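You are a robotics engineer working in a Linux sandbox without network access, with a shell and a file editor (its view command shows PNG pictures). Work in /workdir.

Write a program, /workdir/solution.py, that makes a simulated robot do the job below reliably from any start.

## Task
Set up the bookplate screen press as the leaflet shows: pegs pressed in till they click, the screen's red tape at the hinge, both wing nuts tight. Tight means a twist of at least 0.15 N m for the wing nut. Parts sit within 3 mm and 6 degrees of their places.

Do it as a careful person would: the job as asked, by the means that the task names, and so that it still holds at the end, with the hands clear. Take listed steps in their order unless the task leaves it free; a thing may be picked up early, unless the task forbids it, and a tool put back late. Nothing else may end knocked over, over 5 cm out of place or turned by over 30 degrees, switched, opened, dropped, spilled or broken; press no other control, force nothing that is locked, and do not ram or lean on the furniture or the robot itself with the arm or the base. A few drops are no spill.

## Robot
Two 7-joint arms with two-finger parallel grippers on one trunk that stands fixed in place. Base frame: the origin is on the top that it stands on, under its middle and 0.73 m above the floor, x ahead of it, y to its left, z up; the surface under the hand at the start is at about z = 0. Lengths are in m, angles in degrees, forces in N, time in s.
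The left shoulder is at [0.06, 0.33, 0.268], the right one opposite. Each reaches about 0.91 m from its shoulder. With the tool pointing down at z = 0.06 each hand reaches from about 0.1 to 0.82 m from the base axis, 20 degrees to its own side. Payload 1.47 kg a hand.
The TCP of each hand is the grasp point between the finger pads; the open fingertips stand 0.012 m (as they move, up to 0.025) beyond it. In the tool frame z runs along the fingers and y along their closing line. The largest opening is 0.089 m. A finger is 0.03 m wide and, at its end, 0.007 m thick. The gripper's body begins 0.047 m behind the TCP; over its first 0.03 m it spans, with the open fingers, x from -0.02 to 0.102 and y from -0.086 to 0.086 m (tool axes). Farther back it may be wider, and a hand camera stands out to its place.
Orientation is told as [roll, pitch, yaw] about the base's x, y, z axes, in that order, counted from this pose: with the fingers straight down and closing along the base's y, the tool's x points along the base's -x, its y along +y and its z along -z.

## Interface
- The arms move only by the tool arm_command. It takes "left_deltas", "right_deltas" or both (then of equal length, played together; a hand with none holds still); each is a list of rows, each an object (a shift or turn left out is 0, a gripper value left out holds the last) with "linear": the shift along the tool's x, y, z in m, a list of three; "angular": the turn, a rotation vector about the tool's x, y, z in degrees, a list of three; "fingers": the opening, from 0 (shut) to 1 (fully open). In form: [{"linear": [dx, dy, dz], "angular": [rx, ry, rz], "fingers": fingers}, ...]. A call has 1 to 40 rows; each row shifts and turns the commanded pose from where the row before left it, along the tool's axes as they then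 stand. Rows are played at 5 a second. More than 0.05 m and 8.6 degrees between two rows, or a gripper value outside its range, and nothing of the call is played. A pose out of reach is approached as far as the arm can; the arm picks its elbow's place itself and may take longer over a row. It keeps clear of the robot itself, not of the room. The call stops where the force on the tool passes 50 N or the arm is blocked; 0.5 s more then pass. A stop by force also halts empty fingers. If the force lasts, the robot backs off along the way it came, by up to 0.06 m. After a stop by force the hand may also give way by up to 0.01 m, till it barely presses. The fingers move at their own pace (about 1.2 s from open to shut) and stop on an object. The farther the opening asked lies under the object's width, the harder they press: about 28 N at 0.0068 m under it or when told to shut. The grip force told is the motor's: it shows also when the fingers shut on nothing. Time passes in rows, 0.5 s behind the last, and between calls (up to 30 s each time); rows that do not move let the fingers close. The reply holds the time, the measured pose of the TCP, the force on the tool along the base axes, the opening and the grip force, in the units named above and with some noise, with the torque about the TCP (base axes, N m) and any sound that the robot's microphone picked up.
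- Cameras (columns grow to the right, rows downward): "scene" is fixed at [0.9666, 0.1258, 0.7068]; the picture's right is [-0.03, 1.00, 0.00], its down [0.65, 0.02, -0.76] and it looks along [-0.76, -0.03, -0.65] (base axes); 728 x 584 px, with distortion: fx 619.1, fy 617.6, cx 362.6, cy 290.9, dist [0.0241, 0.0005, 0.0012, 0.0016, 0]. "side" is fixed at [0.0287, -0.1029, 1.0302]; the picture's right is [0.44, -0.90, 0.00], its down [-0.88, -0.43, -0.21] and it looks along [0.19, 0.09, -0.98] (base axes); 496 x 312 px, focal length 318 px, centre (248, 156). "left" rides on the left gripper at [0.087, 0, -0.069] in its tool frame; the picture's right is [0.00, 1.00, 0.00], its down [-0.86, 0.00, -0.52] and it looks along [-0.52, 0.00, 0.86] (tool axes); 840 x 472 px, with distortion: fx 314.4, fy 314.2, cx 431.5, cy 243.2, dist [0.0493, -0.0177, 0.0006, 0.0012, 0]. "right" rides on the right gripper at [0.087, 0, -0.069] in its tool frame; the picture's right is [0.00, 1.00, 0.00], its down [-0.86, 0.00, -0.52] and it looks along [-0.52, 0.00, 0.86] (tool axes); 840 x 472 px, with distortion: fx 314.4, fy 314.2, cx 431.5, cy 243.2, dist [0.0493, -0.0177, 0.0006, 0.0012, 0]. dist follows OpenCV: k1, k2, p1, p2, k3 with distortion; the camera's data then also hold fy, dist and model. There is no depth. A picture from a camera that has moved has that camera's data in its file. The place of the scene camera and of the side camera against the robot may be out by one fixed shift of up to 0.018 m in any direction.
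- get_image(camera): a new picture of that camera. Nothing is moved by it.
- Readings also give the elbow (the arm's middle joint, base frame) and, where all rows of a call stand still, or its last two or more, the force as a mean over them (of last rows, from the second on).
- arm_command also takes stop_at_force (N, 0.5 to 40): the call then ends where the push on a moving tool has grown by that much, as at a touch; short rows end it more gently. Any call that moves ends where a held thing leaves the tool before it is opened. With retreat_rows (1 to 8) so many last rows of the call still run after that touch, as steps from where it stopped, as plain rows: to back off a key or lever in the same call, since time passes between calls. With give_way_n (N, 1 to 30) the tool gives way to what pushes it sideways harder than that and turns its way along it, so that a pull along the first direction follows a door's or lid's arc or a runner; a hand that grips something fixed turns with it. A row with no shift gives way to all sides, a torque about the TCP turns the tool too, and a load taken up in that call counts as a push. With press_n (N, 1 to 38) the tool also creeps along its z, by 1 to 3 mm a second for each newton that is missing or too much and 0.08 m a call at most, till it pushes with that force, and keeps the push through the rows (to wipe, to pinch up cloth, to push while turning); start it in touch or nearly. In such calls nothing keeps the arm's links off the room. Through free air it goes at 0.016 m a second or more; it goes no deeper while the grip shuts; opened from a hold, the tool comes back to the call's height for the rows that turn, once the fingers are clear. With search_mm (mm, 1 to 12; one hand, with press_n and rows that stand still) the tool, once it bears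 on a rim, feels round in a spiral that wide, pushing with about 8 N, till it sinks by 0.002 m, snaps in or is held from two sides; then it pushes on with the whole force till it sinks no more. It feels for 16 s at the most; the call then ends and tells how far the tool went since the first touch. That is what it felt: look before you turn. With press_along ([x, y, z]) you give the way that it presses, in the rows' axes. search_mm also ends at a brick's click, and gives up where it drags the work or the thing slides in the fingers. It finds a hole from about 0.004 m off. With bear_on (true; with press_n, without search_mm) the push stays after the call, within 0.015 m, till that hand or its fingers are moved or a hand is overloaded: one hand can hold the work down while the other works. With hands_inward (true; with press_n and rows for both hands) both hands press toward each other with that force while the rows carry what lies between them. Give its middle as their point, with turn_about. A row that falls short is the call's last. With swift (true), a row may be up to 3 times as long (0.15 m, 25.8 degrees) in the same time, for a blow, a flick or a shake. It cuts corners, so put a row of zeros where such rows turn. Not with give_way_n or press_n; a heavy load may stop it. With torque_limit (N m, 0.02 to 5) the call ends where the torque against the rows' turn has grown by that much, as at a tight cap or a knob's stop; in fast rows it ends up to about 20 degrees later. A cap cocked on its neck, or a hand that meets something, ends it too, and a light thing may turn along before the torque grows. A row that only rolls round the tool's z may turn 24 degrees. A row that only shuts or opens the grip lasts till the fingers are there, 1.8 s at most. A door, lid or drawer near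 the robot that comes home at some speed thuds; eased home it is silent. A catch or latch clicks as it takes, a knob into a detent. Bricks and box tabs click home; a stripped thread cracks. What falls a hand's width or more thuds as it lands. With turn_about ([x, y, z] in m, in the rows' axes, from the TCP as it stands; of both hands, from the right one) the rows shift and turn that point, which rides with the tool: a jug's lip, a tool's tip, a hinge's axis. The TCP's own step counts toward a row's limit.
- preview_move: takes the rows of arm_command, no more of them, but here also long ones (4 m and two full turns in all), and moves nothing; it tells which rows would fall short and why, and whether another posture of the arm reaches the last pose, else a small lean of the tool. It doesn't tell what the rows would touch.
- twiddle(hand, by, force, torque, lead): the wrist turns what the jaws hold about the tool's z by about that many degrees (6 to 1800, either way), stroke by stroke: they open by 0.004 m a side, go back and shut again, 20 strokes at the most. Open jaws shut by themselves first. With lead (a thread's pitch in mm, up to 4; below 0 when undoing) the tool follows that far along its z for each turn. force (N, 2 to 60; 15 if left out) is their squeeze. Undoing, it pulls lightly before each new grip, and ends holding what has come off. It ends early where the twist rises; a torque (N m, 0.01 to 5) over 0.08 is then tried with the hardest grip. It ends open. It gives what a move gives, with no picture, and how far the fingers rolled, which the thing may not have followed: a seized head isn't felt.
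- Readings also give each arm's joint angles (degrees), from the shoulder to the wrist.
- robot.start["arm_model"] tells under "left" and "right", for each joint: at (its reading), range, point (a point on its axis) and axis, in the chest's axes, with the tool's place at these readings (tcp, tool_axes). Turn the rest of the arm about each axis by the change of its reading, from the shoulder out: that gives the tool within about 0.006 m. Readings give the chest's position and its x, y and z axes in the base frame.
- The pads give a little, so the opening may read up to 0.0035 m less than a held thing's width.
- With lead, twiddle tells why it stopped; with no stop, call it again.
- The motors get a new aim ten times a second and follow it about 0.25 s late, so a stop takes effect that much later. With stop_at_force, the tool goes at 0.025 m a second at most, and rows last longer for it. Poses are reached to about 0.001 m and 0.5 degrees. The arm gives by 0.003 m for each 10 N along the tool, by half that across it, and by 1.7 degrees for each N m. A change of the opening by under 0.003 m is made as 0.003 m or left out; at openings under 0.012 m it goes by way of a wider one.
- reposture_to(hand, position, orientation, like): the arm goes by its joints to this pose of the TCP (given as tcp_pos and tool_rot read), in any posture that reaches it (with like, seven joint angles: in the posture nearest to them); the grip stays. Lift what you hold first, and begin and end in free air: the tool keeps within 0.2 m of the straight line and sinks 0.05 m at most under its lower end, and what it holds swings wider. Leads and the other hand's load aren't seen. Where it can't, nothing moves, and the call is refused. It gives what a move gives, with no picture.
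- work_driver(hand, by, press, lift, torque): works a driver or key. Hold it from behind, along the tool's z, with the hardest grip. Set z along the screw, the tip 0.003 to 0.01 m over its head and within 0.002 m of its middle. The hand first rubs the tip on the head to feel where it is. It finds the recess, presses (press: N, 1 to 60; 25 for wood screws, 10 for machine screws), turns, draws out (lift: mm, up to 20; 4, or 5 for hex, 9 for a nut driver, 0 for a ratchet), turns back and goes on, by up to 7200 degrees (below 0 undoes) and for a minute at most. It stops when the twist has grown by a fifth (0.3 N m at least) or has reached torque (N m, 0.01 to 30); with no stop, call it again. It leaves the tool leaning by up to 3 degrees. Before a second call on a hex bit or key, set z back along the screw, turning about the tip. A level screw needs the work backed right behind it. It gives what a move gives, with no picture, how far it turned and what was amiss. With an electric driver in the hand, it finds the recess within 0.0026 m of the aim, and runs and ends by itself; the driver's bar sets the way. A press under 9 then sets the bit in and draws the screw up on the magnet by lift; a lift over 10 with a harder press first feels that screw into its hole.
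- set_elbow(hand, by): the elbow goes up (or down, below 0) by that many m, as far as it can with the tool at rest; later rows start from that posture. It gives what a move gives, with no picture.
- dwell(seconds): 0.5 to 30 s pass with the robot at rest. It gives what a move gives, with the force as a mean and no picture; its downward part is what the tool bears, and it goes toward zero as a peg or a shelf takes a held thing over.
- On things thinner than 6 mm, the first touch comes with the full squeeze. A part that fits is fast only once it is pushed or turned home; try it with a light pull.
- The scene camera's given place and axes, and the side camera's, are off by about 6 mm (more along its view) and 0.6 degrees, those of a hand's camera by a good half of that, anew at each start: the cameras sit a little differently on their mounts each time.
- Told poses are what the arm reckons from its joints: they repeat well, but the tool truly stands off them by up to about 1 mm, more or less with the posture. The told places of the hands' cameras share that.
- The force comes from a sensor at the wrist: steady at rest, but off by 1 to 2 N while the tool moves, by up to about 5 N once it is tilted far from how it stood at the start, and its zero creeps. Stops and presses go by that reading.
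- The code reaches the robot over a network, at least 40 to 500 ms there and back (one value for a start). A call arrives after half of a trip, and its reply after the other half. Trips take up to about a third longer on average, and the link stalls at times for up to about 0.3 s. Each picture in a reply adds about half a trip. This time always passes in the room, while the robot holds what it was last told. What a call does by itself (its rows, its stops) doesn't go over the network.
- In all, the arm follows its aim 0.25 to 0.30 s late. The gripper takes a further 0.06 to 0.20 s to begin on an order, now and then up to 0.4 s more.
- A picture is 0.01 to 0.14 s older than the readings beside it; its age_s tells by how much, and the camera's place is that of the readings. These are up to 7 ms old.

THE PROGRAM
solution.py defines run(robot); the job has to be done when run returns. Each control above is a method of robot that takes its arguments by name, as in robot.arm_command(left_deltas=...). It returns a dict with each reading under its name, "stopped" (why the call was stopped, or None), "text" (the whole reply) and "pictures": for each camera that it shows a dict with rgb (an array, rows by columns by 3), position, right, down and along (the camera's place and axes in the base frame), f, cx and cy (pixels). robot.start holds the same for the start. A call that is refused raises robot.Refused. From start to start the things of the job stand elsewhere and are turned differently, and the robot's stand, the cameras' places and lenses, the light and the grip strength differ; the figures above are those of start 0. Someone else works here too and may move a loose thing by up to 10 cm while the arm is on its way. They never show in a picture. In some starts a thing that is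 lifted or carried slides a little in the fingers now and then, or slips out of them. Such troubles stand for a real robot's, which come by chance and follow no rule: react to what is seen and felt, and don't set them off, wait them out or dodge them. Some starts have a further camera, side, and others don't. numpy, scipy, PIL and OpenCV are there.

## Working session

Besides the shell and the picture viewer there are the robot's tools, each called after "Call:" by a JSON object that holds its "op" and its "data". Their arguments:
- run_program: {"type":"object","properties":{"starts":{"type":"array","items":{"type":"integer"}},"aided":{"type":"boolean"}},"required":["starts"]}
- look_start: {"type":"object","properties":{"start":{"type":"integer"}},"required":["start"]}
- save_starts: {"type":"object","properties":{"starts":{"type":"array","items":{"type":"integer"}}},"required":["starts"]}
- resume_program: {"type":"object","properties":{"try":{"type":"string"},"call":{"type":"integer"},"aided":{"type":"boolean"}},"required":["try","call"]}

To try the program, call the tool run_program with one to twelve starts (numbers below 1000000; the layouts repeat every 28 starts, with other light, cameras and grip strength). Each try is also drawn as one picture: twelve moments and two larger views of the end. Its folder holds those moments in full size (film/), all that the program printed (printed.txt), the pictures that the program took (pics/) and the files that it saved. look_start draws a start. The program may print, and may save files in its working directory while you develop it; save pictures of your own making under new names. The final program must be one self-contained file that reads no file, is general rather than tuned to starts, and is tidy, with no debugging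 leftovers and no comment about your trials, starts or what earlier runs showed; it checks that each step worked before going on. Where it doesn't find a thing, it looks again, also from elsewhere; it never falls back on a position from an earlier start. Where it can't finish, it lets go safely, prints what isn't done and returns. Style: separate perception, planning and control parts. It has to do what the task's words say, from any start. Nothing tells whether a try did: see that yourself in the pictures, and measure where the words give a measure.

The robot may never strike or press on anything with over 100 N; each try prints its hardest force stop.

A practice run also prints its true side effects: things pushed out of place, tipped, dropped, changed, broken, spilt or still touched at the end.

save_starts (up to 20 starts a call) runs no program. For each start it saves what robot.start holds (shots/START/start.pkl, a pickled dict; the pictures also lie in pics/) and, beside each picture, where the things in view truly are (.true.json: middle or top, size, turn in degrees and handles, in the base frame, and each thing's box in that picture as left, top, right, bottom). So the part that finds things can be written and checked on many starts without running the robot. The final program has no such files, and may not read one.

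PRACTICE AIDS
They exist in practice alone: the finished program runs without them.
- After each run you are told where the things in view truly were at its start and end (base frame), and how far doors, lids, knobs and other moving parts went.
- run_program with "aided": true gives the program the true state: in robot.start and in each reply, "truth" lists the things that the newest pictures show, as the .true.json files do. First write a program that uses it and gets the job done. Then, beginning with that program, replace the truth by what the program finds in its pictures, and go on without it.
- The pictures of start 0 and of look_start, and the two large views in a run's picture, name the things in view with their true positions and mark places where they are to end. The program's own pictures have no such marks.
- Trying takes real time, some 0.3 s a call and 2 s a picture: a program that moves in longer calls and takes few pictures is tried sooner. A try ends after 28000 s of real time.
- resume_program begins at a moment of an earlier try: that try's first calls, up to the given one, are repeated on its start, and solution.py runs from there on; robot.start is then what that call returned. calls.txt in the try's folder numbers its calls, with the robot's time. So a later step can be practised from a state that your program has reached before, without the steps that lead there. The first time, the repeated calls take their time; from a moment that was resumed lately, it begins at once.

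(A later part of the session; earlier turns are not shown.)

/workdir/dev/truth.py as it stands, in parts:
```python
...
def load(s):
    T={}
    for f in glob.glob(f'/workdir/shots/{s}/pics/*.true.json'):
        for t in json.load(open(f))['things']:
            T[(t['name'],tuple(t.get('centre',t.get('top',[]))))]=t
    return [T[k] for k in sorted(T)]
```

View /workdir/runs/054_start339/film.png

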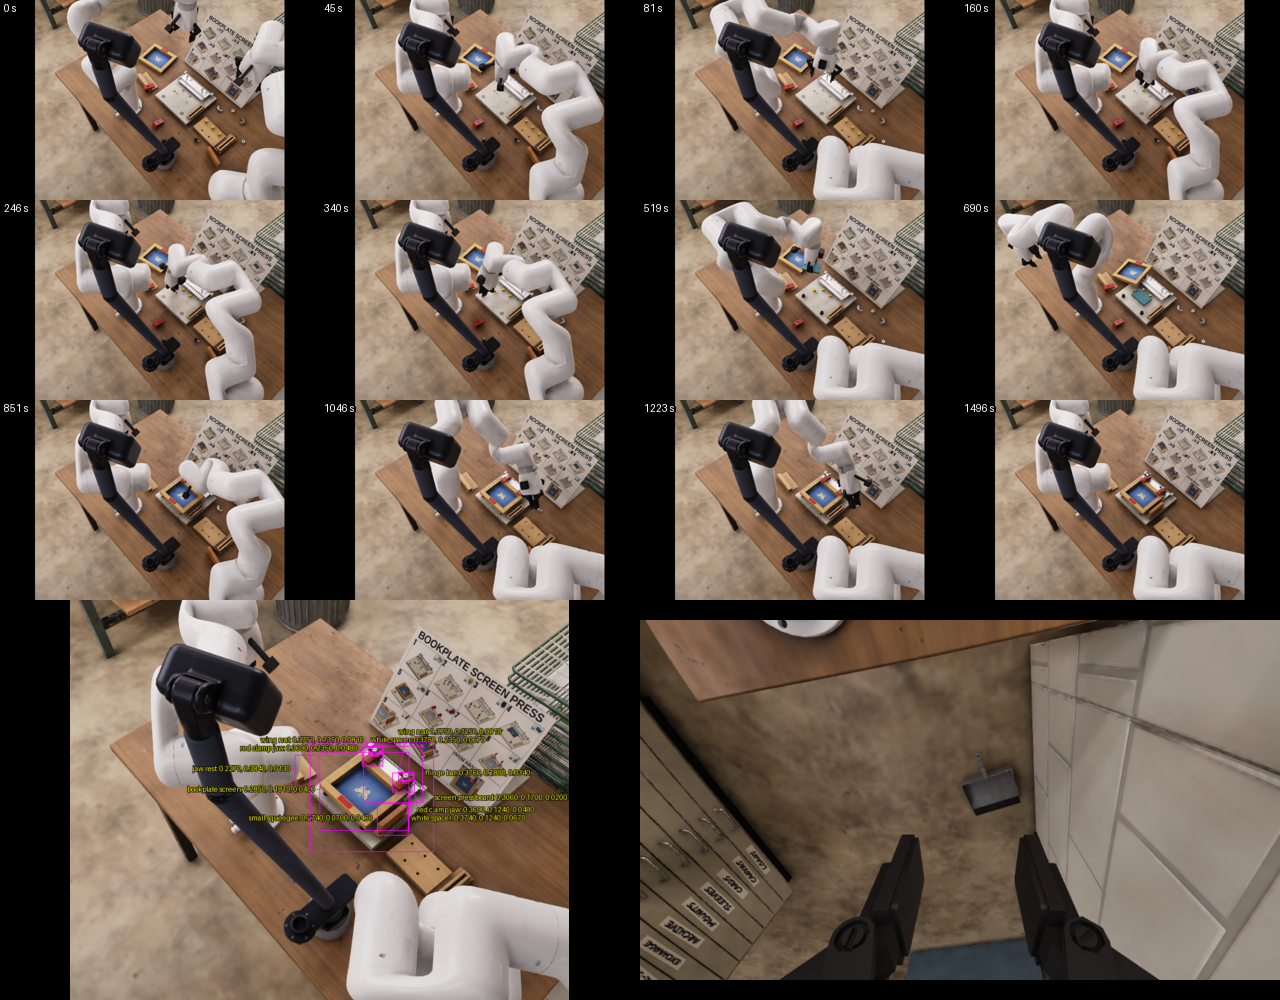

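```bash
cd /workdir; python3 - <<'E'
import json,glob,numpy as np
for f in sorted(glob.glob('runs/054_start339/pics/*.json'),key=lambda f:int(f.split('/')[-1].split('_')[0]))[42:85]:
    j=json.load(open(f)); print(f.split('/')[-1][:-5],np.round(np.array(j['position'])*1e3),np.round(j['along'],2))
E
```

```text
405_right [ 336. -163.  144.] [-0.1   0.98 -0.2 ]
408_right [ 326. -141.  125.] [-0.1   0.97 -0.21]
426_right [282.  50. 139.] [-0.37  0.37 -0.85]
447_right [280.  49. 164.] [-0.37  0.37 -0.85]
457_left [137. 561. 139.] [ 0.52  0.01 -0.86]
472_left [284. 267. 136.] [ 0.   -0.52 -0.86]
490_left [285. 267. 159.] [ 0.   -0.51 -0.86]
494_left [191. 180. 231.] [ 0.59  0.   -0.81]
501_left [474. 408. 144.] [-0.51 -0.08 -0.85]
514_left [460. 246. 225.] [-0.52 -0.03 -0.86]
517_left [275. 299. 301.] [ 0.05 -0.59 -0.81]
521_left [326. 139. 272.] [-0.33  0.3  -0.9 ]
525_left [351. 168. 274.] [ 0.04 -0.44 -0.9 ]
532_left [-118.  493.  178.] [ 0.25 -0.79 -0.56]
540_right [ -58. -562.  177.] [ 0.07  0.83 -0.55]
550_right [-228.  -77.  177.] [ 0.78  0.29 -0.55]
563_left [257. 305. 248.] [ 0.01 -0.19 -0.98]
570_left [ -6. 683. 240.] [ 0.27  0.35 -0.9 ]
574_left [-210.  508.  216.] [ 0.64 -0.14 -0.75]
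581_left [630. 432. 248.] [-0.16  0.11 -0.98]
584_left [318. 302. 217.] [ 0.33  0.29 -0.9 ]
588_left [419. 336. 201.] [ 0.01 -0.03 -1.  ]
603_left [219. 244. 175.] [-0.   -0.28 -0.96]
624_left [220. 246. 203.] [-0.   -0.28 -0.96]
629_left [165. 180. 302.] [ 0.59 -0.   -0.81]
641_right [ 75. 156. 178.] [ 0.13 -0.01 -0.99]
654_right [461. 234. 190.] [-0.52  0.   -0.86]
683_right [460. 234. 198.] [-0.51 -0.   -0.86]
686_right [369. 319. 232.] [ 0.   -0.59 -0.81]
691_right [321. 289. 114.] [-0.81  0.34 -0.49]
704_right [262. 124. 141.] [ 0.88  0.   -0.48]
733_right [262. 124. 148.] [ 0.87  0.   -0.49]
737_right [370.  39. 231.] [-0.01  0.59 -0.81]
748_left [342. -44. 142.] [ 0.52 -0.01 -0.86]
762_left [375. 320. 190.] [ 0.   -0.51 -0.86]
786_left [374. 321. 204.] [ 0.   -0.51 -0.86]
791_left [304. 209. 229.] [ 0.56  0.2  -0.81]
797_left [ 418. -209.  141.] [-0.5   0.14 -0.86]
808_left [461. 124. 190.] [-0.52  0.   -0.86]
830_left [461. 124. 204.] [-0.52  0.   -0.86]
833_left [375. 199. 230.] [-0.   -0.59 -0.81]
844_right [384. -36. 139.] [ 0.2  -0.48 -0.86]
856_right [372.  -3. 221.] [-0.41  0.24 -0.88]
```

```bash
cd /workdir && wc -l src/*.py && cat src/22_fit.py
```

```text
   230 src/00_head.py
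    81 src/10_shapes.py
   193 src/12_parts.py
   243 src/20_perception.py
   205 src/22_fit.py
   471 src/24_bench.py
   256 src/30_planning.py
   375 src/32_choice.py
   353 src/40_control.py
   547 src/50_job.py
     9 src/90_run.py
  2963 total


class Sketch:
    """How a shape at some pose would look in a view, given the blocks that may hide it."""

    def __init__(self, view, shape, pose, others=()):
        self.view, self.shape, self.pose, self.others = view, shape, pose, others
        self.eye = transform(invert(pose), view.eye)
        drawn = shape.outline(self.eye)
        self.drawn = drawn[self._shown(shape.points[drawn])]
        self.points = transform(pose, shape.points[self.drawn])
        self.pixels = view.project(self.points)
        ahead = view.project(self.points + MM * shape.tangents[self.drawn] @ pose[:3, :3].T)
        along = ahead - self.pixels
        lengths = np.linalg.norm(along, axis=1) + 1e-9
        self.along = along / lengths[:, None]
        self.across = self.along[:, ::-1] * (1, -1)
        self.weights = lengths / lengths.max(initial=1e-9)
        self.share = len(self.drawn) / max(1, len(drawn))

    def _shown(self, points):
        return self.view.shows(transform(self.pose, points), self.others)

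    def _moved(self, points, shifts):
        """Pixels of some points, for each of several small shifts."""
        pixels = self.view.project(points + np.vstack([np.zeros(3), MM * np.eye(3)])[:, None])
        return pixels[0] + np.tensordot(shifts / MM, pixels[1:] - pixels[0], 1)

    def strokes(self):
        """The mask of the pixels along the outline."""
        ends = self.shape.tangents[self.drawn] @ self.pose[:3, :3].T * 3 * MM
        lines = self.view.project(np.stack([self.points - ends, self.points + ends], 1))
        return cv2.polylines(np.zeros(self.view.rgb.shape[:2], np.uint8), np.int32(lines * 8),
                             False, 1, thickness=5, shift=3)

    def edge_match(self, shifts=np.zeros((1, 3)), edges=None):
        """For each shift of the shape, how well its outline lies on edges of the picture."""
        if not len(self.points):
            return np.zeros(len(shifts))
        x, y = self.across.T
        wanted = np.c_[x * x - y * y, 2 * x * y] * (self.weights / self.weights.sum())[:, None]
        found = look_up(self.view.edges if edges is None else edges,
                        self._moved(self.points, shifts))
        return found.reshape(len(shifts), -1) @ wanted.ravel()

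    def paint_match(self, shifts=np.zeros((1, 3))):
        """For each shift of the shape, the share of its surface that has the right colour."""
        total, count = np.zeros(len(shifts)), 0
        for paint, dabs in self.shape.dabs.items():
            dabs = dabs[~self.shape.hides(dabs[:, 0], self.eye)]
            points, normals = dabs[self._shown(dabs[:, 0])].transpose(1, 0, 2)
            if len(points):
                facing = np.clip(3 * normals @ self.eye / np.linalg.norm(self.eye), 0.01, 1)
                pixels = self._moved(transform(self.pose, points), shifts)
                total += look_up(self.view.paints[paint], pixels) @ facing / facing.sum() ** 0.5
                count += facing.sum() ** 0.5
        return total / max(1, count)

    def grey_around(self):
        """The share of a grey shape's close surroundings that is just as grey."""
        view, greys = self.view, GREYS.intersection(self.shape.dabs)
        if not greys or not len(self.points):
            return 0.0
        step = self.across * 3 * MM * view.focus[0] / np.linalg.norm(self.eye - self.shape.middle)
        pixels = np.vstack([self.pixels + step, self.pixels - step])
        behind = transform(invert(self.pose), view.eye + view.rays(pixels))
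        beside = ~self.shape.hides(behind, self.eye) * look_up(view.free, pixels[None])[0]
        grey = np.max([look_up(view.paints[paint], pixels[None])[0] for paint in greys], axis=0)
        return float(grey @ beside / max(1, beside.sum()))

    def edge_offsets(self, reach):
        """How far across the outline the picture's edge lies at each point, and how clear it is."""
        ticks = np.arange(-np.ceil(4 * reach) - 2, np.ceil(4 * reach) + 3) / 2
        lines = self.pixels[:, None] + self.across[:, None] * ticks[:, None]
        tones = sum(look_up(self.view.tones, lines + side * self.along[:, None])
                    for side in (-1, 0, 1)) / 3
        slopes, ticks = np.linalg.norm(tones[:, 2:] - tones[:, :-2], axis=2), ticks[1:-1]
        before, at, after, ticks = slopes[:, :-2], slopes[:, 1:-1], slopes[:, 2:], ticks[1:-1]
        clear = at ** 2 / (at ** 2 + EDGE_STEP ** 2) * ((at >= before) & (at > after))
        best = (clear * at ** 0.3 * np.exp(-0.5 * (ticks / reach) ** 2)).argmax(1)
        before, at, after, clear = (rows[np.arange(len(best)), best]
                                    for rows in (before, at, after, clear))
        fraction = (after - before) / np.maximum(8 * at - 4 * (before + after), 1e-6)
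        return ticks[best] + fraction, clear

    def equations(self, tries, reach):
        """How each of some poses moves the outline's points, how they should move, and weights."""
        points = self.shape.points[self.drawn]
        moved = self.view.project([transform(pose, points) for pose in tries])
        offsets, clear = self.edge_offsets(reach)
        return (((moved - self.pixels) * self.across).sum(2).T, offsets,
                clear * self.weights * min(2, 150 / len(offsets)))


@dataclass
class Fit:
    """A pose of a shape with how well it agrees with the pictures.

    edge:   the match of its outline
    paint:  the share of its surface that has the right colour
    stray:  the share of its surroundings that could be taken for its surface
    share:  the share of it that shows
    """
    pose: np.ndarray
    edge: float
    paint: float
    stray: float
    share: float

    @property
    def score(self):
        """Ranks the poses of one thing."""
        return (self.edge + 0.5 * self.paint) * min(1.0, 0.5 + self.share)

    @property
    def merit(self):
        """Ranks the places where a thing may be."""
        return (self.score - min(self.stray, 0.3)) * min(1.0, self.share + 0.2)

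    @property
    def clarity(self):
        """The match of the outline, with credit for a colour that stands out."""
        return self.edge + 0.3 * max(0, self.paint - self.stray - 0.4)

    def convinces(self, kind, expected=False):
        """Whether a thing of that kind is there; colour counts for less where it is expected."""
        return (self.clarity > kind.clarity and self.paint > (0.05 if expected else 0.3)
                and self.share > 0.4)


class Fitter:
    """Fits a shape that is somewhere near a pose to some views, with blocks that may hide it."""

    def __init__(self, shape, near, views, blocks=(), span=10 * MM):
        self.shape, self.views, self.span = shape, views, span
        self.middle = transform(near, shape.middle)
        self.hiders = []
        for view in views:
            line = np.linspace(self.middle, view.eye, 30)
            self.hiders.append([block for block in [*blocks, *view.robot]
                                if block.distance(line).min() < shape.radius + span + 10 * MM])

    def sketches(self, pose):
        return [Sketch(view, self.shape, pose, hiders)
                for view, hiders in zip(self.views, self.hiders)]

    def judge(self, pose):
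        sketches = self.sketches(pose)
        shares = np.array([sketch.share for sketch in sketches]) + 1e-9
        matches = [(sketch.edge_match()[0], sketch.paint_match()[0], sketch.grey_around())
                   for sketch in sketches]
        return Fit(pose, *np.average(matches, axis=0, weights=shares), shares.max())

    def refine(self, pose, spreads, axes=np.eye(3), reach=3.0):
        """Moves the shape till its outline lies on the edges that are within reach (pixels).

        The spreads tell how far it may shift (mm) along and turn (degrees) about the given axes.
        """
        frame = rigid(axes, transform(pose, self.shape.middle))
        units = np.array(spreads) * np.repeat([MM, np.radians(1)], 3)
        inside, values = invert(frame) @ pose, np.zeros(6)
        for reach in np.geomspace(reach, 0.9, 6):
            pose, *tries = [frame @ nudge((values + 0.01 * step) * units) @ inside
                            for step in np.vstack([np.zeros(6), np.eye(6)])]
            rows = [sketch.equations(tries, reach) for sketch in self.sketches(pose)
                    if len(sketch.points) > 5]
            if not rows:
                break
            moves, offsets, weights = map(np.concatenate, zip(*rows))
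            slopes, step = moves / 0.01, np.zeros(6)
            for scale in (reach, 0.6 * reach, 0.4 * reach, 0.4 * reach):
                trust = weights / (1 + ((offsets - slopes @ step) / scale) ** 2)
                step = np.linalg.solve(slopes.T * trust @ slopes + np.eye(6),
                                       slopes.T * trust @ offsets - values)
            values += step
        return self.judge(frame @ nudge(values * units) @ inside)

    def loosen(self, fit, margin):
        """A fit in which the shape may lean any way, if that matches better by a margin."""
        free = self.refine(fit.pose, (5, 5, 5, 10, 10, 10), reach=4 + self.shape.radius / (15 * MM))
        return max(fit, replace(free, edge=free.edge - margin), key=lambda fit: fit.score)

    def search(self, guesses, spreads, axes=np.eye(3), keep=4):
        """The best fit among some poses, each of which may be off by the span along two axes."""
        blur = max(1 * MM, 0.05 * self.shape.radius)
        shifts = level_grid(np.zeros(3), self.span, max(blur, self.span / 12))
        shifts = shifts.reshape(-1, 3) @ axes.T
        widths = [blur * view.focus[0] / np.linalg.norm(view.eye - self.middle)
                  for view in self.views]
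        fields = [cv2.GaussianBlur(view.edges, (0, 0), width)
                  for view, width in zip(self.views, widths)]
        ranked = []
        for pose in guesses:
            sketches = self.sketches(pose)
            scores = sum(sketch.share * (sketch.edge_match(shifts, edges)
                                         + 0.5 * sketch.paint_match(shifts))
                         for sketch, edges in zip(sketches, fields))
            scores /= sum(sketch.share for sketch in sketches) + 0.05
            ranked.append((scores.max(), shift(*shifts[scores.argmax()]) @ pose))
        starts = []
        for _, pose in sorted(ranked, key=lambda entry: -entry[0]):
            if len(starts) < keep and not any(close(pose, other, 10 * MM, 24) for other in starts):
                starts.append(pose)
        return max((self.refine(pose, spreads, axes, max(3, *widths)) for pose in starts),
                   key=lambda fit: fit.score)
```

```bash
cd /workdir && cat src/24_bench.py
```

```text
BOARD_CLARITY = 0.25


def locate_leaflet(views, board):
    """The leaflet's pose, from the border of its pale face against the table."""
    def contrast(poses, inner, outer):
        total = np.zeros(len(poses))
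        points = np.array([transform(pose @ LEAFLET_LEAN, np.r_[inner, outer]) for pose in poses])
        for view in views:
            pale, free = (view.sample(mask, points).reshape(len(poses), 2, -1)
                          for mask in (view.paints["steel"], view.free))
            total += ((pale[:, 0] - pale[:, 1]) * free.min(1)).sum(1)
        return poses[total.argmax()]

    def lower_edge(z):
        return box([0], range(-120, 121, 10), [z])

    def side_edges(y):
        return box([0], (-y, y), range(5, 120, 6))

    half = LEAFLET_HALF_WIDTH / MM
    pose = contrast([board @ at(x) @ turn("z", yaw) for x in range(40, 110)
                     for yaw in range(-5, 6)], lower_edge(3), lower_edge(-2))
    return contrast([pose @ at(y=y) for y in range(-130, 131)],
                    side_edges(half - 3), side_edges(half + 3))


@dataclass(eq=False)
class Thing:
    """A thing, where it was last seen, how clearly, in which views and on what level.

    A part on the press has a seat and is fast once it needs no more pushing or turning; its pose
    is in the board's frame. The visits count how often a camera was sent to make sure of it.
    """
    kind: Kind
    pose: np.ndarray
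    score: float = 0.0
    views: list = ()
    floor: float = 0.0
    seat: np.ndarray = None
    fast: bool = False
    visits: int = 0

    @property
    def height(self):
        """How far it stands above its seat."""
        return self.pose[2, 3] - self.seat[2, 3]

    @property
    def middle(self):
        return transform(self.pose, self.kind.shape.middle)

    @property
    def sure(self):
        """Whether it showed too clearly to be something else."""
        return self.score > self.kind.clarity + 0.37

    @property
    def roll(self):
        """How far a wing nut on its side has rolled toward one wing."""
        lying = self.kind is NUT and slant(self.pose) > 60
        return float(np.degrees(np.arctan(self.pose[2, 0] / self.pose[2, 1]))) if lying else 0.0

    @property
    def level_pose(self):
        return self.pose @ turn("z", -self.roll)

    @property
    def blocks(self):
        return self.kind.shape.blocks(self.pose)

    def overlaps(self, other):
        """Whether two things take the same room, so that one of them must be a mistake."""
        sizes = self.kind.shape.radius, other.kind.shape.radius
        alike = bool(self.kind.seats) == bool(other.kind.seats)
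        return alike and max(sizes) < 2.5 * min(sizes) and (
            np.linalg.norm((self.middle - other.middle)[:2]) < 0.6 * max(sizes))


def fit_resting(kind, sight, views, span, others, floor=0.0, keep=4):
    """The best fit of a thing that rests or leans on a line of sight, given by two points."""
    guesses = []
    for rest in kind.rests:
        middle = transform(shift(z=floor) @ rest, kind.shape.middle)
        place = sight[0] + (sight[1] - sight[0]) * (middle - sight[0])[2] / (sight[1] - sight[0])[2]
        period = kind.period if slant(rest) < 1 else 360
        guesses += [shift(*place) @ turn("z", yaw) @ shift(*-middle) @ shift(z=floor) @ rest
                    for yaw in range(0, max(1, period - 9), 10)]
    middles = np.array([transform(pose, kind.shape.middle) for pose in guesses])
    depths = np.min([block.distance(middles) for block in others], axis=0)
    guesses = [pose for pose, depth in zip(guesses, depths) if depth > min(0, depths.max() - MM)]
    fitter = Fitter(kind.shape, guesses[0], views, others, span)
    return fitter.loosen(fitter.search(guesses, kind.spreads, keep=keep), 0.12)


def fit_fallen(kind, level, views, others, floor):
    """The fit of a thing at any height and tipped any way, if that is better than a level fit.

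    A fit counts for less if it sinks into something or leaves some of the thing's colour bare.
    """
    def cover(view, pose):
        return view.cover([block.corners for block in kind.shape.blocks(pose)], 1)

    def belief(fit):
        points = transform(fit.pose, kind.shape.points)
        sunk = -min(block.distance(points).min() for block in near)
        bare = np.mean([1 - cover(view, fit.pose)[patch].mean() if patch.any() else 0
                        for view, patch in zip(views, patches)])
        return fit.score - 0.02 * max(0, sunk / MM - 2) - bare

    def best_above(height):
        starts = [fit_resting(replace(kind, rests=rests), sight, views, 0.5 * kind.shape.radius,
                              others, height, keep=3) for rests in kind.falls]
        best = max((fitter.loosen(fitter.judge(shift(*step) @ start.pose), 0)
                    for start in sorted([level, *starts], key=belief)[-3:] for step in steps),
                   key=belief)
        return max(best, fitter.loosen(best, 0), key=belief)

    if not kind.falls or not level.convinces(replace(kind, clarity=0.6 * kind.clarity)):
        return level
    eye, middle = sight = views[0].eye, transform(level.pose, kind.shape.middle)
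    near = [TABLE, *(block for block in others if block.distance(middle) < 0.1)]
    patches = [view.patch(kind.paint, cover(view, level.pose)) for view in views]
    fitter = Fitter(kind.shape, level.pose, views, others, 30 * MM)
    steps = np.outer(np.arange(-14, 29, 7) * MM, eye - middle) / np.linalg.norm(eye - middle)
    fit = best_above(floor)
    if (height := transform(fit.pose, kind.shape.middle)[2]) > floor + 16 * MM:
        fit = max(fit, best_above(height), key=belief)
    return fit if belief(fit) > belief(level) + 0.05 else level


def fit_closely(thing, sight, views, others, fallen):
    """The best fit near a known thing, with each of its rests tried by itself."""
    kind = thing.kind
    fit = max((fit_resting(replace(kind, rests=[rest]), sight, views,
                           0.4 * kind.shape.radius + 4 * MM, others, thing.floor, keep=2)
               for rest in kind.rests), key=lambda fit: fit.score)
    return fit_fallen(kind, fit, views, others, thing.floor) if fallen else fit


def fit_load(views, load, height_known=False):
    """Where a held part is in the tool frame now; it may have slid or swung between the pads.

    The hand's own camera does not tell a shift along the line of sight, so the part is taken to
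    have slid downward unless its height is known from a touch.
    """
    tool = views[0].tool
    pose = tool @ load.pose
    axes = (turn("z", heading(tool, 1) - 90) @ turn("x", np.degrees(np.arcsin(tool[2, 1]))))[:3, :3]
    spreads = (2, 1, 0.2, 0.5, 3, 0.5) if height_known else (0.5, 1, 2, 0.5, 3, 0.5)
    fitter = Fitter(load.kind.shape, pose, [view.carried_to(tool) for view in views])
    fit = fitter.refine(pose, np.minimum(spreads, (2, 1, 2, 0.5, 0.7, 0.5)), axes)
    along = np.clip(transform(load.pose, load.kind.shape.middle)[0], -11 * MM, 11 * MM)
    grip = tool @ shift(along, 0, finger_reach(load.width) - 5 * MM)
    slides = (np.outer(np.arange(-6, 7, 1.5), axes[:, 0]) if height_known
              else np.outer(np.arange(-10.5, 4, 1.5), UP))
    guesses = [shift(*slide * MM) @ grip @ turn("y", swing) @ invert(grip) @ pose
               for slide in slides for swing in range(-30, 31, 6)]

    def belief(fit):
        return fit.score - min(0.2, 0.015 * gap(fit.pose, pose)[1])

    slid = fitter.refine(max(map(fitter.judge, guesses), key=belief).pose, spreads, axes)
    return invert(tool) @ (slid if belief(slid) > belief(fit) + 0.05 else fit).pose


def fit_seated(kind, seat, view, others):
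    """The best fit of a part in a seat, anywhere that its play and its run allow."""
    fitter = Fitter(kind.shape, seat, [view], others)
    guesses = [seat @ shift(-back, 0, height) @ turn("z", yaw)
               for back in np.arange(0, kind.run + MM, 3 * MM)
               for height in np.arange(0, kind.play + MM, 1.5 * MM)
               for yaw in (range(0, 180, 10) if kind is NUT else [0])]
    best = sorted(map(fitter.judge, guesses), key=lambda fit: -fit.score)[:3]
    fit = max((fitter.refine(fit.pose, (0.5, 0.5, 1.5, 1, 1, 3), reach=2.5) for fit in best),
              key=lambda fit: fit.score)
    return fit if kind.play else fitter.loosen(fit, 0.06)


def fit_offered(views, kind, pose):
    """Where a part is that one hand holds out, from views of both hands."""
    fitter = Fitter(kind.shape, pose, views, span=6 * MM)
    fit = fitter.refine(pose, (1, 1, 1, 2, 2, 2), reach=4)
    found = fitter.search([pose], (3, 3, 3, 5, 5, 5), views[-1].pose[:3, :3])
    return (found if found.score > fit.score + 0.08 else fit).pose


class Bench:
    """What is known of the press, of the things round it and of the room.

    Till the board is found, the leaflet and the wall cover all the places where they may stand.
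    """
    SEARCH_ORDER = [SCREEN, PLATEN, JAW, YELLOW_PEG, BLACK_PEG, RACK, JAW_REST, SPACER, NUT,
                    SQUEEGEE]
    BROAD = BOARD, PLATEN.shape, SCREEN.shape, RACK.shape, JAW_REST.shape

    def __init__(self, free_to_y):
        self.board, self.loose, self.fitted, self.fallen = None, [], [], set()
        self.board_showed = True
        self.leaflet = leaflet_blocks(shift(0.46), 0.5)
        self.walls = [Block.around(shift(0.37, free_to_y), box((0, 600), (-400, 0), (0, 900)))]

    def set_board(self, board):
        """Lays out the room round the board, which stands at the same place in it at first."""
        self.board, self.table = board, board
        self.leaflet = leaflet_blocks(board @ at(55), 0.29)
        self.walls = [Block.around(board, box((-40, 600), (-1000, -600), (0, 900))),
                      Block.around(board, box((270, 600), (-900, 900), (0, 900)))]
        grid = transform(board, level_grid((-0.15, 0, 0), 0.6, 25 * MM)).reshape(-1, 3)
        self.grid = grid[self.inset(grid) > 0]
        self.seen = np.zeros(len(self.grid))

    def inset(self, points):
        """How far some points lie inside the table's edge."""
        local = transform(invert(self.table), points)[:, :2]
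        return np.minimum(local - TABLE_TOP.min(0)[:2], TABLE_TOP.max(0)[:2] - local).min(1)

    def fitted_blocks(self, but=None):
        return [block for part in self.fitted if part is not but
                for block in part.kind.shape.blocks(self.board @ part.pose)]

    def press_blocks(self, but=None):
        return [] if self.board is None else BOARD.blocks(self.board) + self.fitted_blocks(but)

    def loose_blocks(self, but=None):
        return [block for thing in self.loose if thing is not but for block in thing.blocks]

    def blocks(self, but=None):
        """Everything that stands on the table."""
        return MAST + self.leaflet + self.press_blocks(but) + self.loose_blocks(but)

    def bodies(self, broad):
        """Shapes and poses of the known things on which another may come to lie, or of the rest."""
        bodies = [(BOARD, self.board), *((thing.kind.shape, thing.pose) for thing in self.loose),
                  *((part.kind.shape, self.board @ part.pose) for part in self.fitted)]
        return [(shape, pose) for shape, pose in bodies if (shape in self.BROAD) == broad]

    def body_blocks(self, broad):
        return [block for shape, pose in self.bodies(broad) for block in shape.blocks(pose)]

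    def floors(self, points):
        """The height at which a small thing would lie over each of some points."""
        return np.max([block.top(points) for block in self.body_blocks(True)], axis=0)

    @property
    def spots(self):
        """Where a small thing would be over each point of the grid."""
        return self.grid + np.outer(self.floors(self.grid) + 8 * MM, UP)

    def known(self, kind):
        return [thing for thing in self.loose if thing.kind is kind]

    def add_part(self, kind, seat):
        """Notes that a part of a kind has come into a seat; returns it."""
        self.fitted.append(Thing(kind, seat, seat=seat, fast=kind not in (*PEGS, SCREEN, NUT)))
        return self.fitted[-1]

    def part_in(self, seat):
        return next((part for part in self.fitted if part.seat is seat), None)

    def missing(self, kind):
        """How many things of a kind are neither on the press nor surely known to lie somewhere."""
        counted = self.fitted + [thing for thing in self.loose if thing.sure]
        return max(0, max(1, len(kind.seats)) - sum(thing.kind is kind for thing in counted))

    def doubt(self, place):
        """Marks the surroundings of a place as wanting a new look."""
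        away = np.linalg.norm((self.grid - place)[:, :2], axis=1)
        self.seen = np.where(away < 0.16, np.minimum(self.seen, 6 * (away - 0.16)), self.seen)

    def lose(self, kind, place):
        """Notes that a thing fell near a place; it may now lie on top of others."""
        self.fallen.add(kind)
        self.doubt(place)

    def next_to_see(self, reachable):
        """The middle of the patch that most wants a look; it then counts as tried."""
        spots = self.spots
        bare = np.min([block.distance(spots) for block in self.blocks() + self.walls], 0) > 0
        want = np.exp(-2 * self.seen) * bare * reachable(self.grid)
        near = np.linalg.norm(self.grid[:, None, :2] - self.grid[:, :2], axis=2) < 0.08
        best = ((near @ want) * np.sqrt(want)).argmax()
        self.seen += 0.3 * near[best]
        return spots[best]

    def measure_board(self, views, blocks=()):
        """The board's pose as the arm that took some close views reckons it there, or None."""
        fitter = Fitter(BOARD, self.board, views, [*self.fitted_blocks(), *self.loose_blocks(),
                                                   *blocks], span=25 * MM)
        spreads = (2, 2, 0.7, 0.15, 0.15, 0.7)
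        fit = max((fitter.refine(self.board, spreads, reach=reach) for reach in (3, 8)),
                  key=lambda fit: fit.edge)
        if fit.edge < BOARD_CLARITY + 0.15:
            guesses = [shift(*step) @ self.board @ turn("z", yaw) for yaw in range(-24, 25, 6)
                       for step in level_grid(np.zeros(3), 0.1, 0.05).reshape(-1, 3)]
            moved = fitter.search(guesses, (5, 5, 0.7, 0.15, 0.15, 3))
            fit = max(fit, replace(moved, edge=moved.edge - 0.2), key=lambda fit: fit.edge)
        self.board_showed = fit.edge > BOARD_CLARITY
        if not self.board_showed:
            return None
        self.board = shift(*fit.pose[:2, 3]) @ turn("z", heading(fit.pose))
        return fit.pose

    def inspect(self, part, view):
        """Measures a part that was set into its seat; tells whether it is there."""
        kind, seat, board = part.kind, part.seat, self.measure_board([view])
        if board is None:
            return False
        others = self.blocks(but=part)
        fit = fit_seated(kind, board @ seat, view, others)
        if kind in PEGS and not part.fast:      # its head looks much the same on its side
            sight = view.eye, transform(fit.pose, kind.shape.middle)
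            lying = replace(kind, rests=[rest for rest in kind.rests if 45 < slant(rest) < 135])
            if fit_resting(lying, sight, [view], 9 * MM, others, BOARD_TOP).score > fit.score:
                return False
        off = invert(board @ seat) @ fit.pose
        askew = slant(off) if kind is NUT or kind.period == ROUND else gap(np.eye(4), off)[1]
        highest = kind.rims[0] if kind.play and not part.fast else 3 * MM
        if (fit.edge < kind.clarity or not fit.convinces(kind, expected=True) or askew > 5.5
                or np.linalg.norm(off[:2, 3]) > kind.run + 2.8 * MM
                or not -3 * MM < off[2, 3] < highest):
            return False
        part.pose = seat @ off
        if kind.run and off[0, 3] < -1 * MM:
            part.fast = False
        if part.fast:
            part.pose = shift(z=-part.height) @ part.pose
        return True

    def unclaimed(self, view, kind, but=None):
        """A view in which no known thing of a kind can be taken for another one."""
        poses = [self.board @ part.pose for part in self.fitted if part.kind is kind]
        poses += [thing.pose for thing in self.known(kind) if thing.sure and thing is not but]
        blocks = [block for pose in poses for block in kind.shape.blocks(pose)]
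        return view.without(blocks) if blocks else view

    def remeasure(self, thing, view):
        """Measures a thing anew in a close view; tells whether it is still there."""
        kind, others = thing.kind, self.blocks(but=thing)
        view = self.unclaimed(view, kind, but=thing)
        single = Fitter(kind.shape, thing.pose, [view], others)
        sight, views, fallen = (view.eye, thing.middle), [view, *thing.views], kind in self.fallen
        known = Fitter(kind.shape, thing.pose, views, others).refine(thing.pose, kind.spreads)
        found = fit_closely(thing, sight, views, others, fallen)
        joint = found if found.score > known.score + 0.04 else known
        fit = single.refine(joint.pose, np.minimum(kind.spreads, (2, 2, 0.5, 2, 2, 4)))
        alone = fit_closely(thing, sight, [view], others, fallen) if thing.views else found
        if alone.score > fit.score + 0.15:
            fit, views = alone, [view]
        agrees = np.linalg.norm(transform(fit.pose, kind.shape.middle) - thing.middle) < 4 * MM
        lenient = replace(kind, clarity=min(kind.clarity, 0.45))
        if not fit.convinces(lenient if agrees and thing.sure else kind, expected=True):
            self.forget(thing)
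            return False
        thing.pose, thing.views = fit.pose, views[:2]
        thing.score = max(fit.merit, agrees * thing.score)
        return True

    def forget(self, thing):
        """Gives a thing up; unless it was in doubt all along, it is then sought nearby."""
        self.loose.remove(thing)
        if thing.sure or not thing.visits:
            self.doubt(thing.middle)

    def review(self, view):
        """Checks the things that a view should show; then looks for missing ones."""
        for thing in list(self.loose):
            kind, distance = thing.kind, np.linalg.norm(view.eye - thing.middle)
            if view.shows(thing.middle[None])[0] and distance < 0.4:
                fitter = Fitter(kind.shape, thing.pose, [view], self.blocks(but=thing))
                fit = fitter.refine(thing.pose, kind.spreads, reach=5)
                if fit.share > 0.7 and fit.clarity < 0.75 * kind.clarity:
                    self.forget(thing)
                elif fit.share > 0.7 and distance < 0.26 and not thing.sure:
                    self.remeasure(thing, view)
        self.discover([view])

    def discover(self, views):
        """Looks in some views for all the things that are missing."""
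        for atop, by_colour, kind in itertools.product((False, True), (True, False),
                                                       self.SEARCH_ORDER):
            if self.missing(kind) and (kind in self.fallen or not atop):
                self._discover(kind, views, [seed for view in views
                                             for seed in self._seeds(kind, view, by_colour, atop)])
            unsure = [thing for thing in self.known(kind) if not thing.sure]
            for thing in sorted(unsure, key=lambda thing: -thing.score)[2 * self.missing(kind):]:
                self.loose.remove(thing)
        for view in views:
            closeness = np.minimum(1, (0.27 / np.linalg.norm(self.grid - view.eye, axis=1)) ** 2)
            self.seen += closeness * view.shows(self.spots, self.blocks() + view.robot)

    def _discover(self, kind, views, seeds):
        radius, blocks, found = kind.shape.radius, self.blocks(), []
        for _, misfit, place, floor, view in sorted(seeds, key=lambda seed: seed[0])[:12]:
            if all(np.linalg.norm((thing.middle - place)[:2]) > radius or thing.score < 1
                   for thing in found):
                witnesses = sorted((v for v in views if v is not view and v.shows(place[None])[0]),
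                                   key=lambda v: np.linalg.norm(v.eye - place))[:1]
                witnesses = [self.unclaimed(witness, kind) for witness in (view, *witnesses)]
                fit = fit_resting(kind, (view.eye, place), witnesses,
                                  (0.4 + misfit) * radius + 2 * MM, blocks, floor)
                if kind in self.fallen:
                    fit = fit_fallen(kind, fit, witnesses, blocks, floor)
                thing = Thing(kind, fit.pose, fit.merit, witnesses, floor)
                if fit.convinces(kind) and self._credible(thing, view, blocks):
                    found.append(thing)
        for thing in sorted(found, key=lambda thing: -thing.score):
            rivals = [other for other in self.loose if other.overlaps(thing)]
            if self.missing(kind) and all(other.score < thing.score for other in rivals):
                self.loose = [other for other in self.loose if other not in rivals] + [thing]

    def _credible(self, thing, view, blocks):
        """Whether to believe in a new find; a piece of a grey one could be the edge of anything."""
        kind = thing.kind
        return (thing.score > kind.clarity + 0.05 and self.inset([thing.middle])[0] > 6 * MM
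                and all(block.distance(thing.middle) > 6 * MM for block in view.robot)
                and (kind.paint not in GREYS or view.shows(load_skin(thing), blocks).mean() > 0.6))

    def _unexplained(self, kind, view, by_colour, atop):
        """The mask of a kind's colour, or of all edges, where no known thing explains them.

        It covers either the open table or the tops of the broad things.
        """
        def cover(blocks, grow):
            return view.cover([block.corners for block in blocks], grow)

        mask = view.paints[kind.paint] if by_colour else np.linalg.norm(view.edges, axis=2) > 0.5
        mask = np.uint8(mask) & np.uint8(view.free) & view.cover([transform(self.table, TABLE_TOP)])
        mask &= 1 - cover(MAST + self.leaflet + view.robot + self.body_blocks(False), 3)
        if not atop:
            stands = [thing for thing in self.loose if by_colour and kind.seats
                      and not thing.kind.seats]
            return mask & (1 - cover(self.press_blocks() + [
                block for thing in self.loose if thing not in stands for block in thing.blocks], 3))
        for shape, pose in self.bodies(True):
            alike = [transform(pose, corners) for paint, corners in zip(shape.paints, shape.solids)
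                     if paint == kind.paint]
            mask &= 1 - (view.cover(alike, 3) if by_colour else Sketch(view, shape, pose).strokes())
        return mask & cover(self.body_blocks(True), 3 + int(kind.shape.radius / MM))

    def _seeds(self, kind, view, by_colour, atop):
        """Rank, misfit, place and floor of each unexplained patch of about the right size."""
        mask = cv2.morphologyEx(self._unexplained(kind, view, by_colour, atop), cv2.MORPH_CLOSE,
                                disc(3))
        radius = kind.shape.radius
        height = transform(kind.rests[-1 if atop else 0], kind.shape.middle)[2]
        for contour in cv2.findContours(mask, cv2.RETR_LIST, cv2.CHAIN_APPROX_SIMPLE)[0]:
            if len(contour) > 3:
                rim = np.float32(view.ground(contour.astype(float), height)[:, :2])
                middle, sides, _ = cv2.minAreaRect(rim)
                size = np.hypot(*sides) / (2 * radius)
                if 0.4 < size < 1.9 + 0.4 * atop and min(sides) > 0.15 * radius:
                    place = np.r_[middle, height]
                    floor = self._floor_along(view.eye, place, radius) if atop else 0.0
                    nearer = floor / (view.eye[2] - height)
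                    place += nearer * (view.eye - place)
                    misfit = abs(size * (1 - nearer) - 1)
                    if (distance := np.linalg.norm(view.eye - place)) < 0.62:
                        yield distance + 0.2 * misfit, misfit, place, floor, view

    def _floor_along(self, eye, place, radius):
        """The level on which a thing lies that an eye sees as if at a place on the table."""
        levels = np.arange(60, -1, -2) * MM
        middles = place + np.outer(levels / (eye - place)[2], eye - place)
        footprint = level_grid(np.zeros(3), 0.4 * radius, 0.4 * radius).reshape(-1, 1, 3)
        floors = self.floors((middles + footprint).reshape(-1, 3)).reshape(len(footprint), -1)
        floors = np.median(floors, axis=0)
        first = np.argmax(floors > levels - MM)
        return min(floors[first], levels[first] + 2 * MM)
```

```bash
cd /workdir && cat src/12_parts.py
```

```text
# ---- The loose things

@dataclass(eq=False)
class Grasp:
    """A way to hold a part: the frame between the fingertips in the part's frame.

    The slack is what a part that lies askew between the fingers adds to its width.
    """
    tips: np.ndarray
    width: float
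    cost: float = 0.0
    slack: float = 0.0

    @property
    def tool(self):
        return self.tips @ shift(z=-finger_reach(self.width))


def grasps(base, width, leans=(0,), yaws=(0,), cost=0.0, slack=0.0):
    """The grasps at one place; base lies between the fingertips with its z toward the hand.

    A leaning pad keeps its lower corner level with the base and close to it.
    """
    found = []
    for yaw, lean in itertools.product(yaws, leans):
        corner = min(PAD_HALF_WIDTH, 2.5 * MM / np.tan(np.radians(abs(lean) + 1e-6)))
        tips = (base @ turn("z", yaw) @ shift(x=np.sign(lean) * corner) @ turn("y", lean)
                @ shift(x=-np.sign(lean) * PAD_HALF_WIDTH) @ DOWN)
        found.append(Grasp(tips, width * MM, cost + abs(lean) / 50, slack * MM))
    return found


@dataclass(eq=False)
class Kind:
    """A kind of loose thing.

    paint:    the colour by which it is looked for
    rests:    its poses at rest over the table's origin
    falls:    for each side on which it may land, its poses there, level or tipped across a step
    period:   the least turn about its z that leaves it looking the same
    spreads:  how far it may lie off a guessed pose, along (mm) and about (degrees) each axis
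    clarity:  the least match of its outline that is believed
    seats:    its places on the press, in the board's frame
    rims:     heights above a seat at which it catches if it is off to one side, the top one first
    play:     the height above a seat at which a light push leaves it
    run:      how far it can slide back from the stop at its seat
    puts:     grasps with which it can be set into a seat
    takes:    further grasps, which call for the other hand to take it over
    """
    name: str
    shape: Shape
    paint: str
    rests: list
    falls: list = ()
    period: float = 360
    spreads: tuple = (5, 5, 0.5, 0.5, 0.5, 8)
    clarity: float = 0.5
    seats: list = ()
    rims: tuple = ()
    play: float = 0.0
    run: float = 0.0
    puts: list = ()
    takes: list = ()

    @property
    def twins(self):
        """The turns that leave it looking the same."""
        return [turn("z", yaw) for yaw in np.arange(0, 360, self.period)]

    @property
    def entry(self):
        """The height above a seat under which it has surely gone in."""
        return max(self.play + 2.8 * MM, min(self.rims[-1] - 2.5 * MM, 6 * MM))


def at(x=0.0, y=0.0, z=0.0):
    return shift(x * MM, y * MM, z * MM)


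ROUND = 15
LEANS = (0, -15, 15, -30, 30)
BOTH_WAYS = (0, 180)
ON_ITS_SIDE = turn("x", 90)
UPSIDE_DOWN = turn("x", 180)
FROM_THE_SIDE = invert(ON_ITS_SIDE)


def landings(shape, side, angle):
    """The poses of a shape that lies turned onto one side, level or tipped by an angle."""
    poses = [side, *(turn(axis, tip) @ side for axis in "xy" for tip in (-angle, angle))]
    return [shift(z=-transform(pose, shape.corners)[:, 2].min()) @ pose for pose in poses]


def bevelled(radius, height):
    return turned((radius - 0.7, 0), (radius, 0.7), (radius, height - 0.7), (radius - 0.7, height))


def peg(paint, radius, height, holes):
    """A peg's frame lies on its axis under its head."""
    shape = Shape(1.5, (paint, bevelled(radius, height)),
                  (None, drum(2.5, (-9.6, 0), sides=12)))
    shank = FROM_THE_SIDE @ turn("z", 90) @ at(x=17, z=-5)
    return Kind(f"{paint} peg", shape, paint, period=ROUND,
                rests=[at(z=14), at(z=radius) @ ON_ITS_SIDE, at(z=height) @ UPSIDE_DOWN],
                seats=[shift(*hole) for hole in holes], rims=(10 * MM,), play=4 * MM,
                puts=grasps(at(z=5), 2 * radius, LEANS),
                takes=grasps(shank, 6, yaws=BOTH_WAYS) + grasps(at(z=-2) @ UPSIDE_DOWN, 6))


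def wing(side):
    contour = [(5, 0.6), (9.4, 1.8), (18, 10.4), (18.1, 18.5), (12, 19.4), (5, 11.6)]
    return np.array([(side * x, y, z) for x, z in contour for y in (-1.5, 1.5)]) * MM


YELLOW_PEG = peg("yellow", 7, 13, YELLOW_HOLES)
BLACK_PEG = peg("black", 8, 14, BLACK_HOLES)
PEGS = YELLOW_PEG, BLACK_PEG
PLATEN = Kind(
    "platen", Shape(3, ("teal", box((-29, 29), (-46, 46), (0.3, 11.7))),
                    (None, spot(3.35, 11.7, (0, 36))), (None, spot(3.35, 11.7, (0, -36)))),
    "teal", [at()], period=180, seats=[at(-122, 0, 20)], rims=(13 * MM, 6 * MM),
    puts=grasps(at(z=2), 58, LEANS, [90]))
SCREEN = Kind(
    "screen", Shape(5, ("pine", box((55, 75), (-85, 85), (0.3, 19.7))),
                    ("pine", box((-75, -55), (-85, 85), (0.3, 19.7))),
                    ("pine", box((-55, 55), (65, 85), (0.3, 19.7))),
                    ("pine", box((-55, 55), (-85, -65), (0.3, 19.7))),
                    ("blue", box((-55, 55), (-65, 65), (0, 0.5))),
                    ("red", box((55, 72.8), (-22, 22), (19.7, 20)))),
    "blue", [at()], seats=[at(-122.6, 0, 34)], rims=(9 * MM,), run=12 * MM,
    puts=[grasp for bar in (at(0, 75, 4), at(0, -75, 4), at(-65, 0, 4) @ turn("z", 90))
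          for grasp in grasps(bar, 20, LEANS, BOTH_WAYS)])
JAW = Kind(
    "jaw", Shape(2, ("red", box((-31.8, 21.8), (-11.9, 11.9), (0.2, 7.8))),
                 ("red", box((14.2, 21.8), (-11.9, 11.9), (-19.8, 0.2))), (None, spot(3.5, 7.8))),
    "red", [at(z=12.8) @ turn("y", -23), at(z=26), at(z=12) @ ON_ITS_SIDE,
            at(z=12) @ FROM_THE_SIDE, at(z=8) @ UPSIDE_DOWN],
    spreads=(5, 5, 2, 4, 4, 8), seats=[shift(*stud) @ at(z=54) for stud in STUDS],
    rims=(30 * MM, 7 * MM), puts=grasps(at(z=2), 24, LEANS, BOTH_WAYS))
JAW.falls = [landings(JAW.shape, side, 25) for side in (*JAW.rests, turn("y", 90))]
SPACER = Kind(
    "spacer", Shape(1.5, ("white", drum(8.1, (0.75, 8.25))), (None, spot(3.25, 8.25)),
                    (None, spot(3.25, 0.7))),
    "white", [at(), at(z=8) @ ON_ITS_SIDE], period=ROUND, clarity=0.62,
    seats=[shift(*stud) @ at(z=62) for stud in STUDS], rims=(22 * MM,),
    puts=grasps(at(z=1.4), 16, LEANS))
NUT = Kind(
    "wing nut", Shape(1.5, ("steel", drum(6.8, (0.2, 10.8))), ("steel", wing(1)),
                      ("steel", wing(-1)), (None, spot(3.2, 10.8))),
    "steel", [at(), at(z=19.5) @ UPSIDE_DOWN,
              *(at(z=7) @ ON_ITS_SIDE @ turn("z", roll) for roll in (0, -18, 18))],
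    period=180, clarity=0.4,
    seats=[shift(*stud) @ at(z=71) for stud in STUDS], rims=(13 * MM,), play=6.7 * MM,
    puts=grasps(at(z=2), 14, LEANS) + grasps(at(z=2), 14, yaws=(-14, 14), cost=0.3),
    takes=grasps(FROM_THE_SIDE @ turn("z", 90) @ at(x=-8, z=-6.7), 36, yaws=BOTH_WAYS))
NUT_GRIP, = grasps(at(z=3), 14)
WING_ROOM = 46 * MM
THREAD_LEAD = 1.2 * MM
SQUEEGEE = Kind(
    "squeegee", Shape(3, ("beech", np.vstack([box((-44.8, 44.8), (-8, 8), (22, 49.5)),
                                              box((-42, 42), (-5.2, 5.2), [52])])),
                      ("orange", box((-44.8, 44.8), (-2.9, 2.9), (0, 22)))),
    "orange", [at(), at(z=8) @ ON_ITS_SIDE], period=180, spreads=(5, 5, 1.5, 3, 3, 8), clarity=0.45,
    seats=[shift(*SLOT)], rims=(12 * MM,),
    puts=[grasp for x in (0, -12, 12, -25, 25)
          for grasp in grasps(at(x, 0, 36), 16, LEANS, cost=abs(x) / 60)],
    takes=[grasp for x in (-32, 32)
           for grasp in grasps(FROM_THE_SIDE @ at(x, -26, -5.5), 52, yaws=BOTH_WAYS)])
SQUEEGEE.falls = [landings(SQUEEGEE.shape, side, 18) for side in SQUEEGEE.rests]
RACK = Kind("peg rack", Shape(5, ("pine", box((-90, 48), (-57, 29), (0, 14))),
                              ("pine", box((52, 90), (-54, 58), (0, 5))),
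                              ("pine", box((61, 83), (-50, 54), (5, 21)))),
            "pine", [at()], clarity=0.55)
JAW_REST = Kind("jaw rest", Shape(5, ("pine", box((-62, 62), (-30, 30), (0, 6))),
                                  ("pine", box((-62, 62), (-30, -10), (6, 26)))),
                "pine", [at()], clarity=0.6)


@dataclass(eq=False)
class Load:
    """A thing in a hand: its pose in the tool frame and the opening at which it is held.

    The rest is a pose in which it can be let go of.
    """
    kind: Kind
    pose: np.ndarray
    width: float
    rest: np.ndarray = None


STEPS = [YELLOW_PEG, BLACK_PEG, PLATEN, SCREEN, JAW, SPACER, NUT, SQUEEGEE]
```

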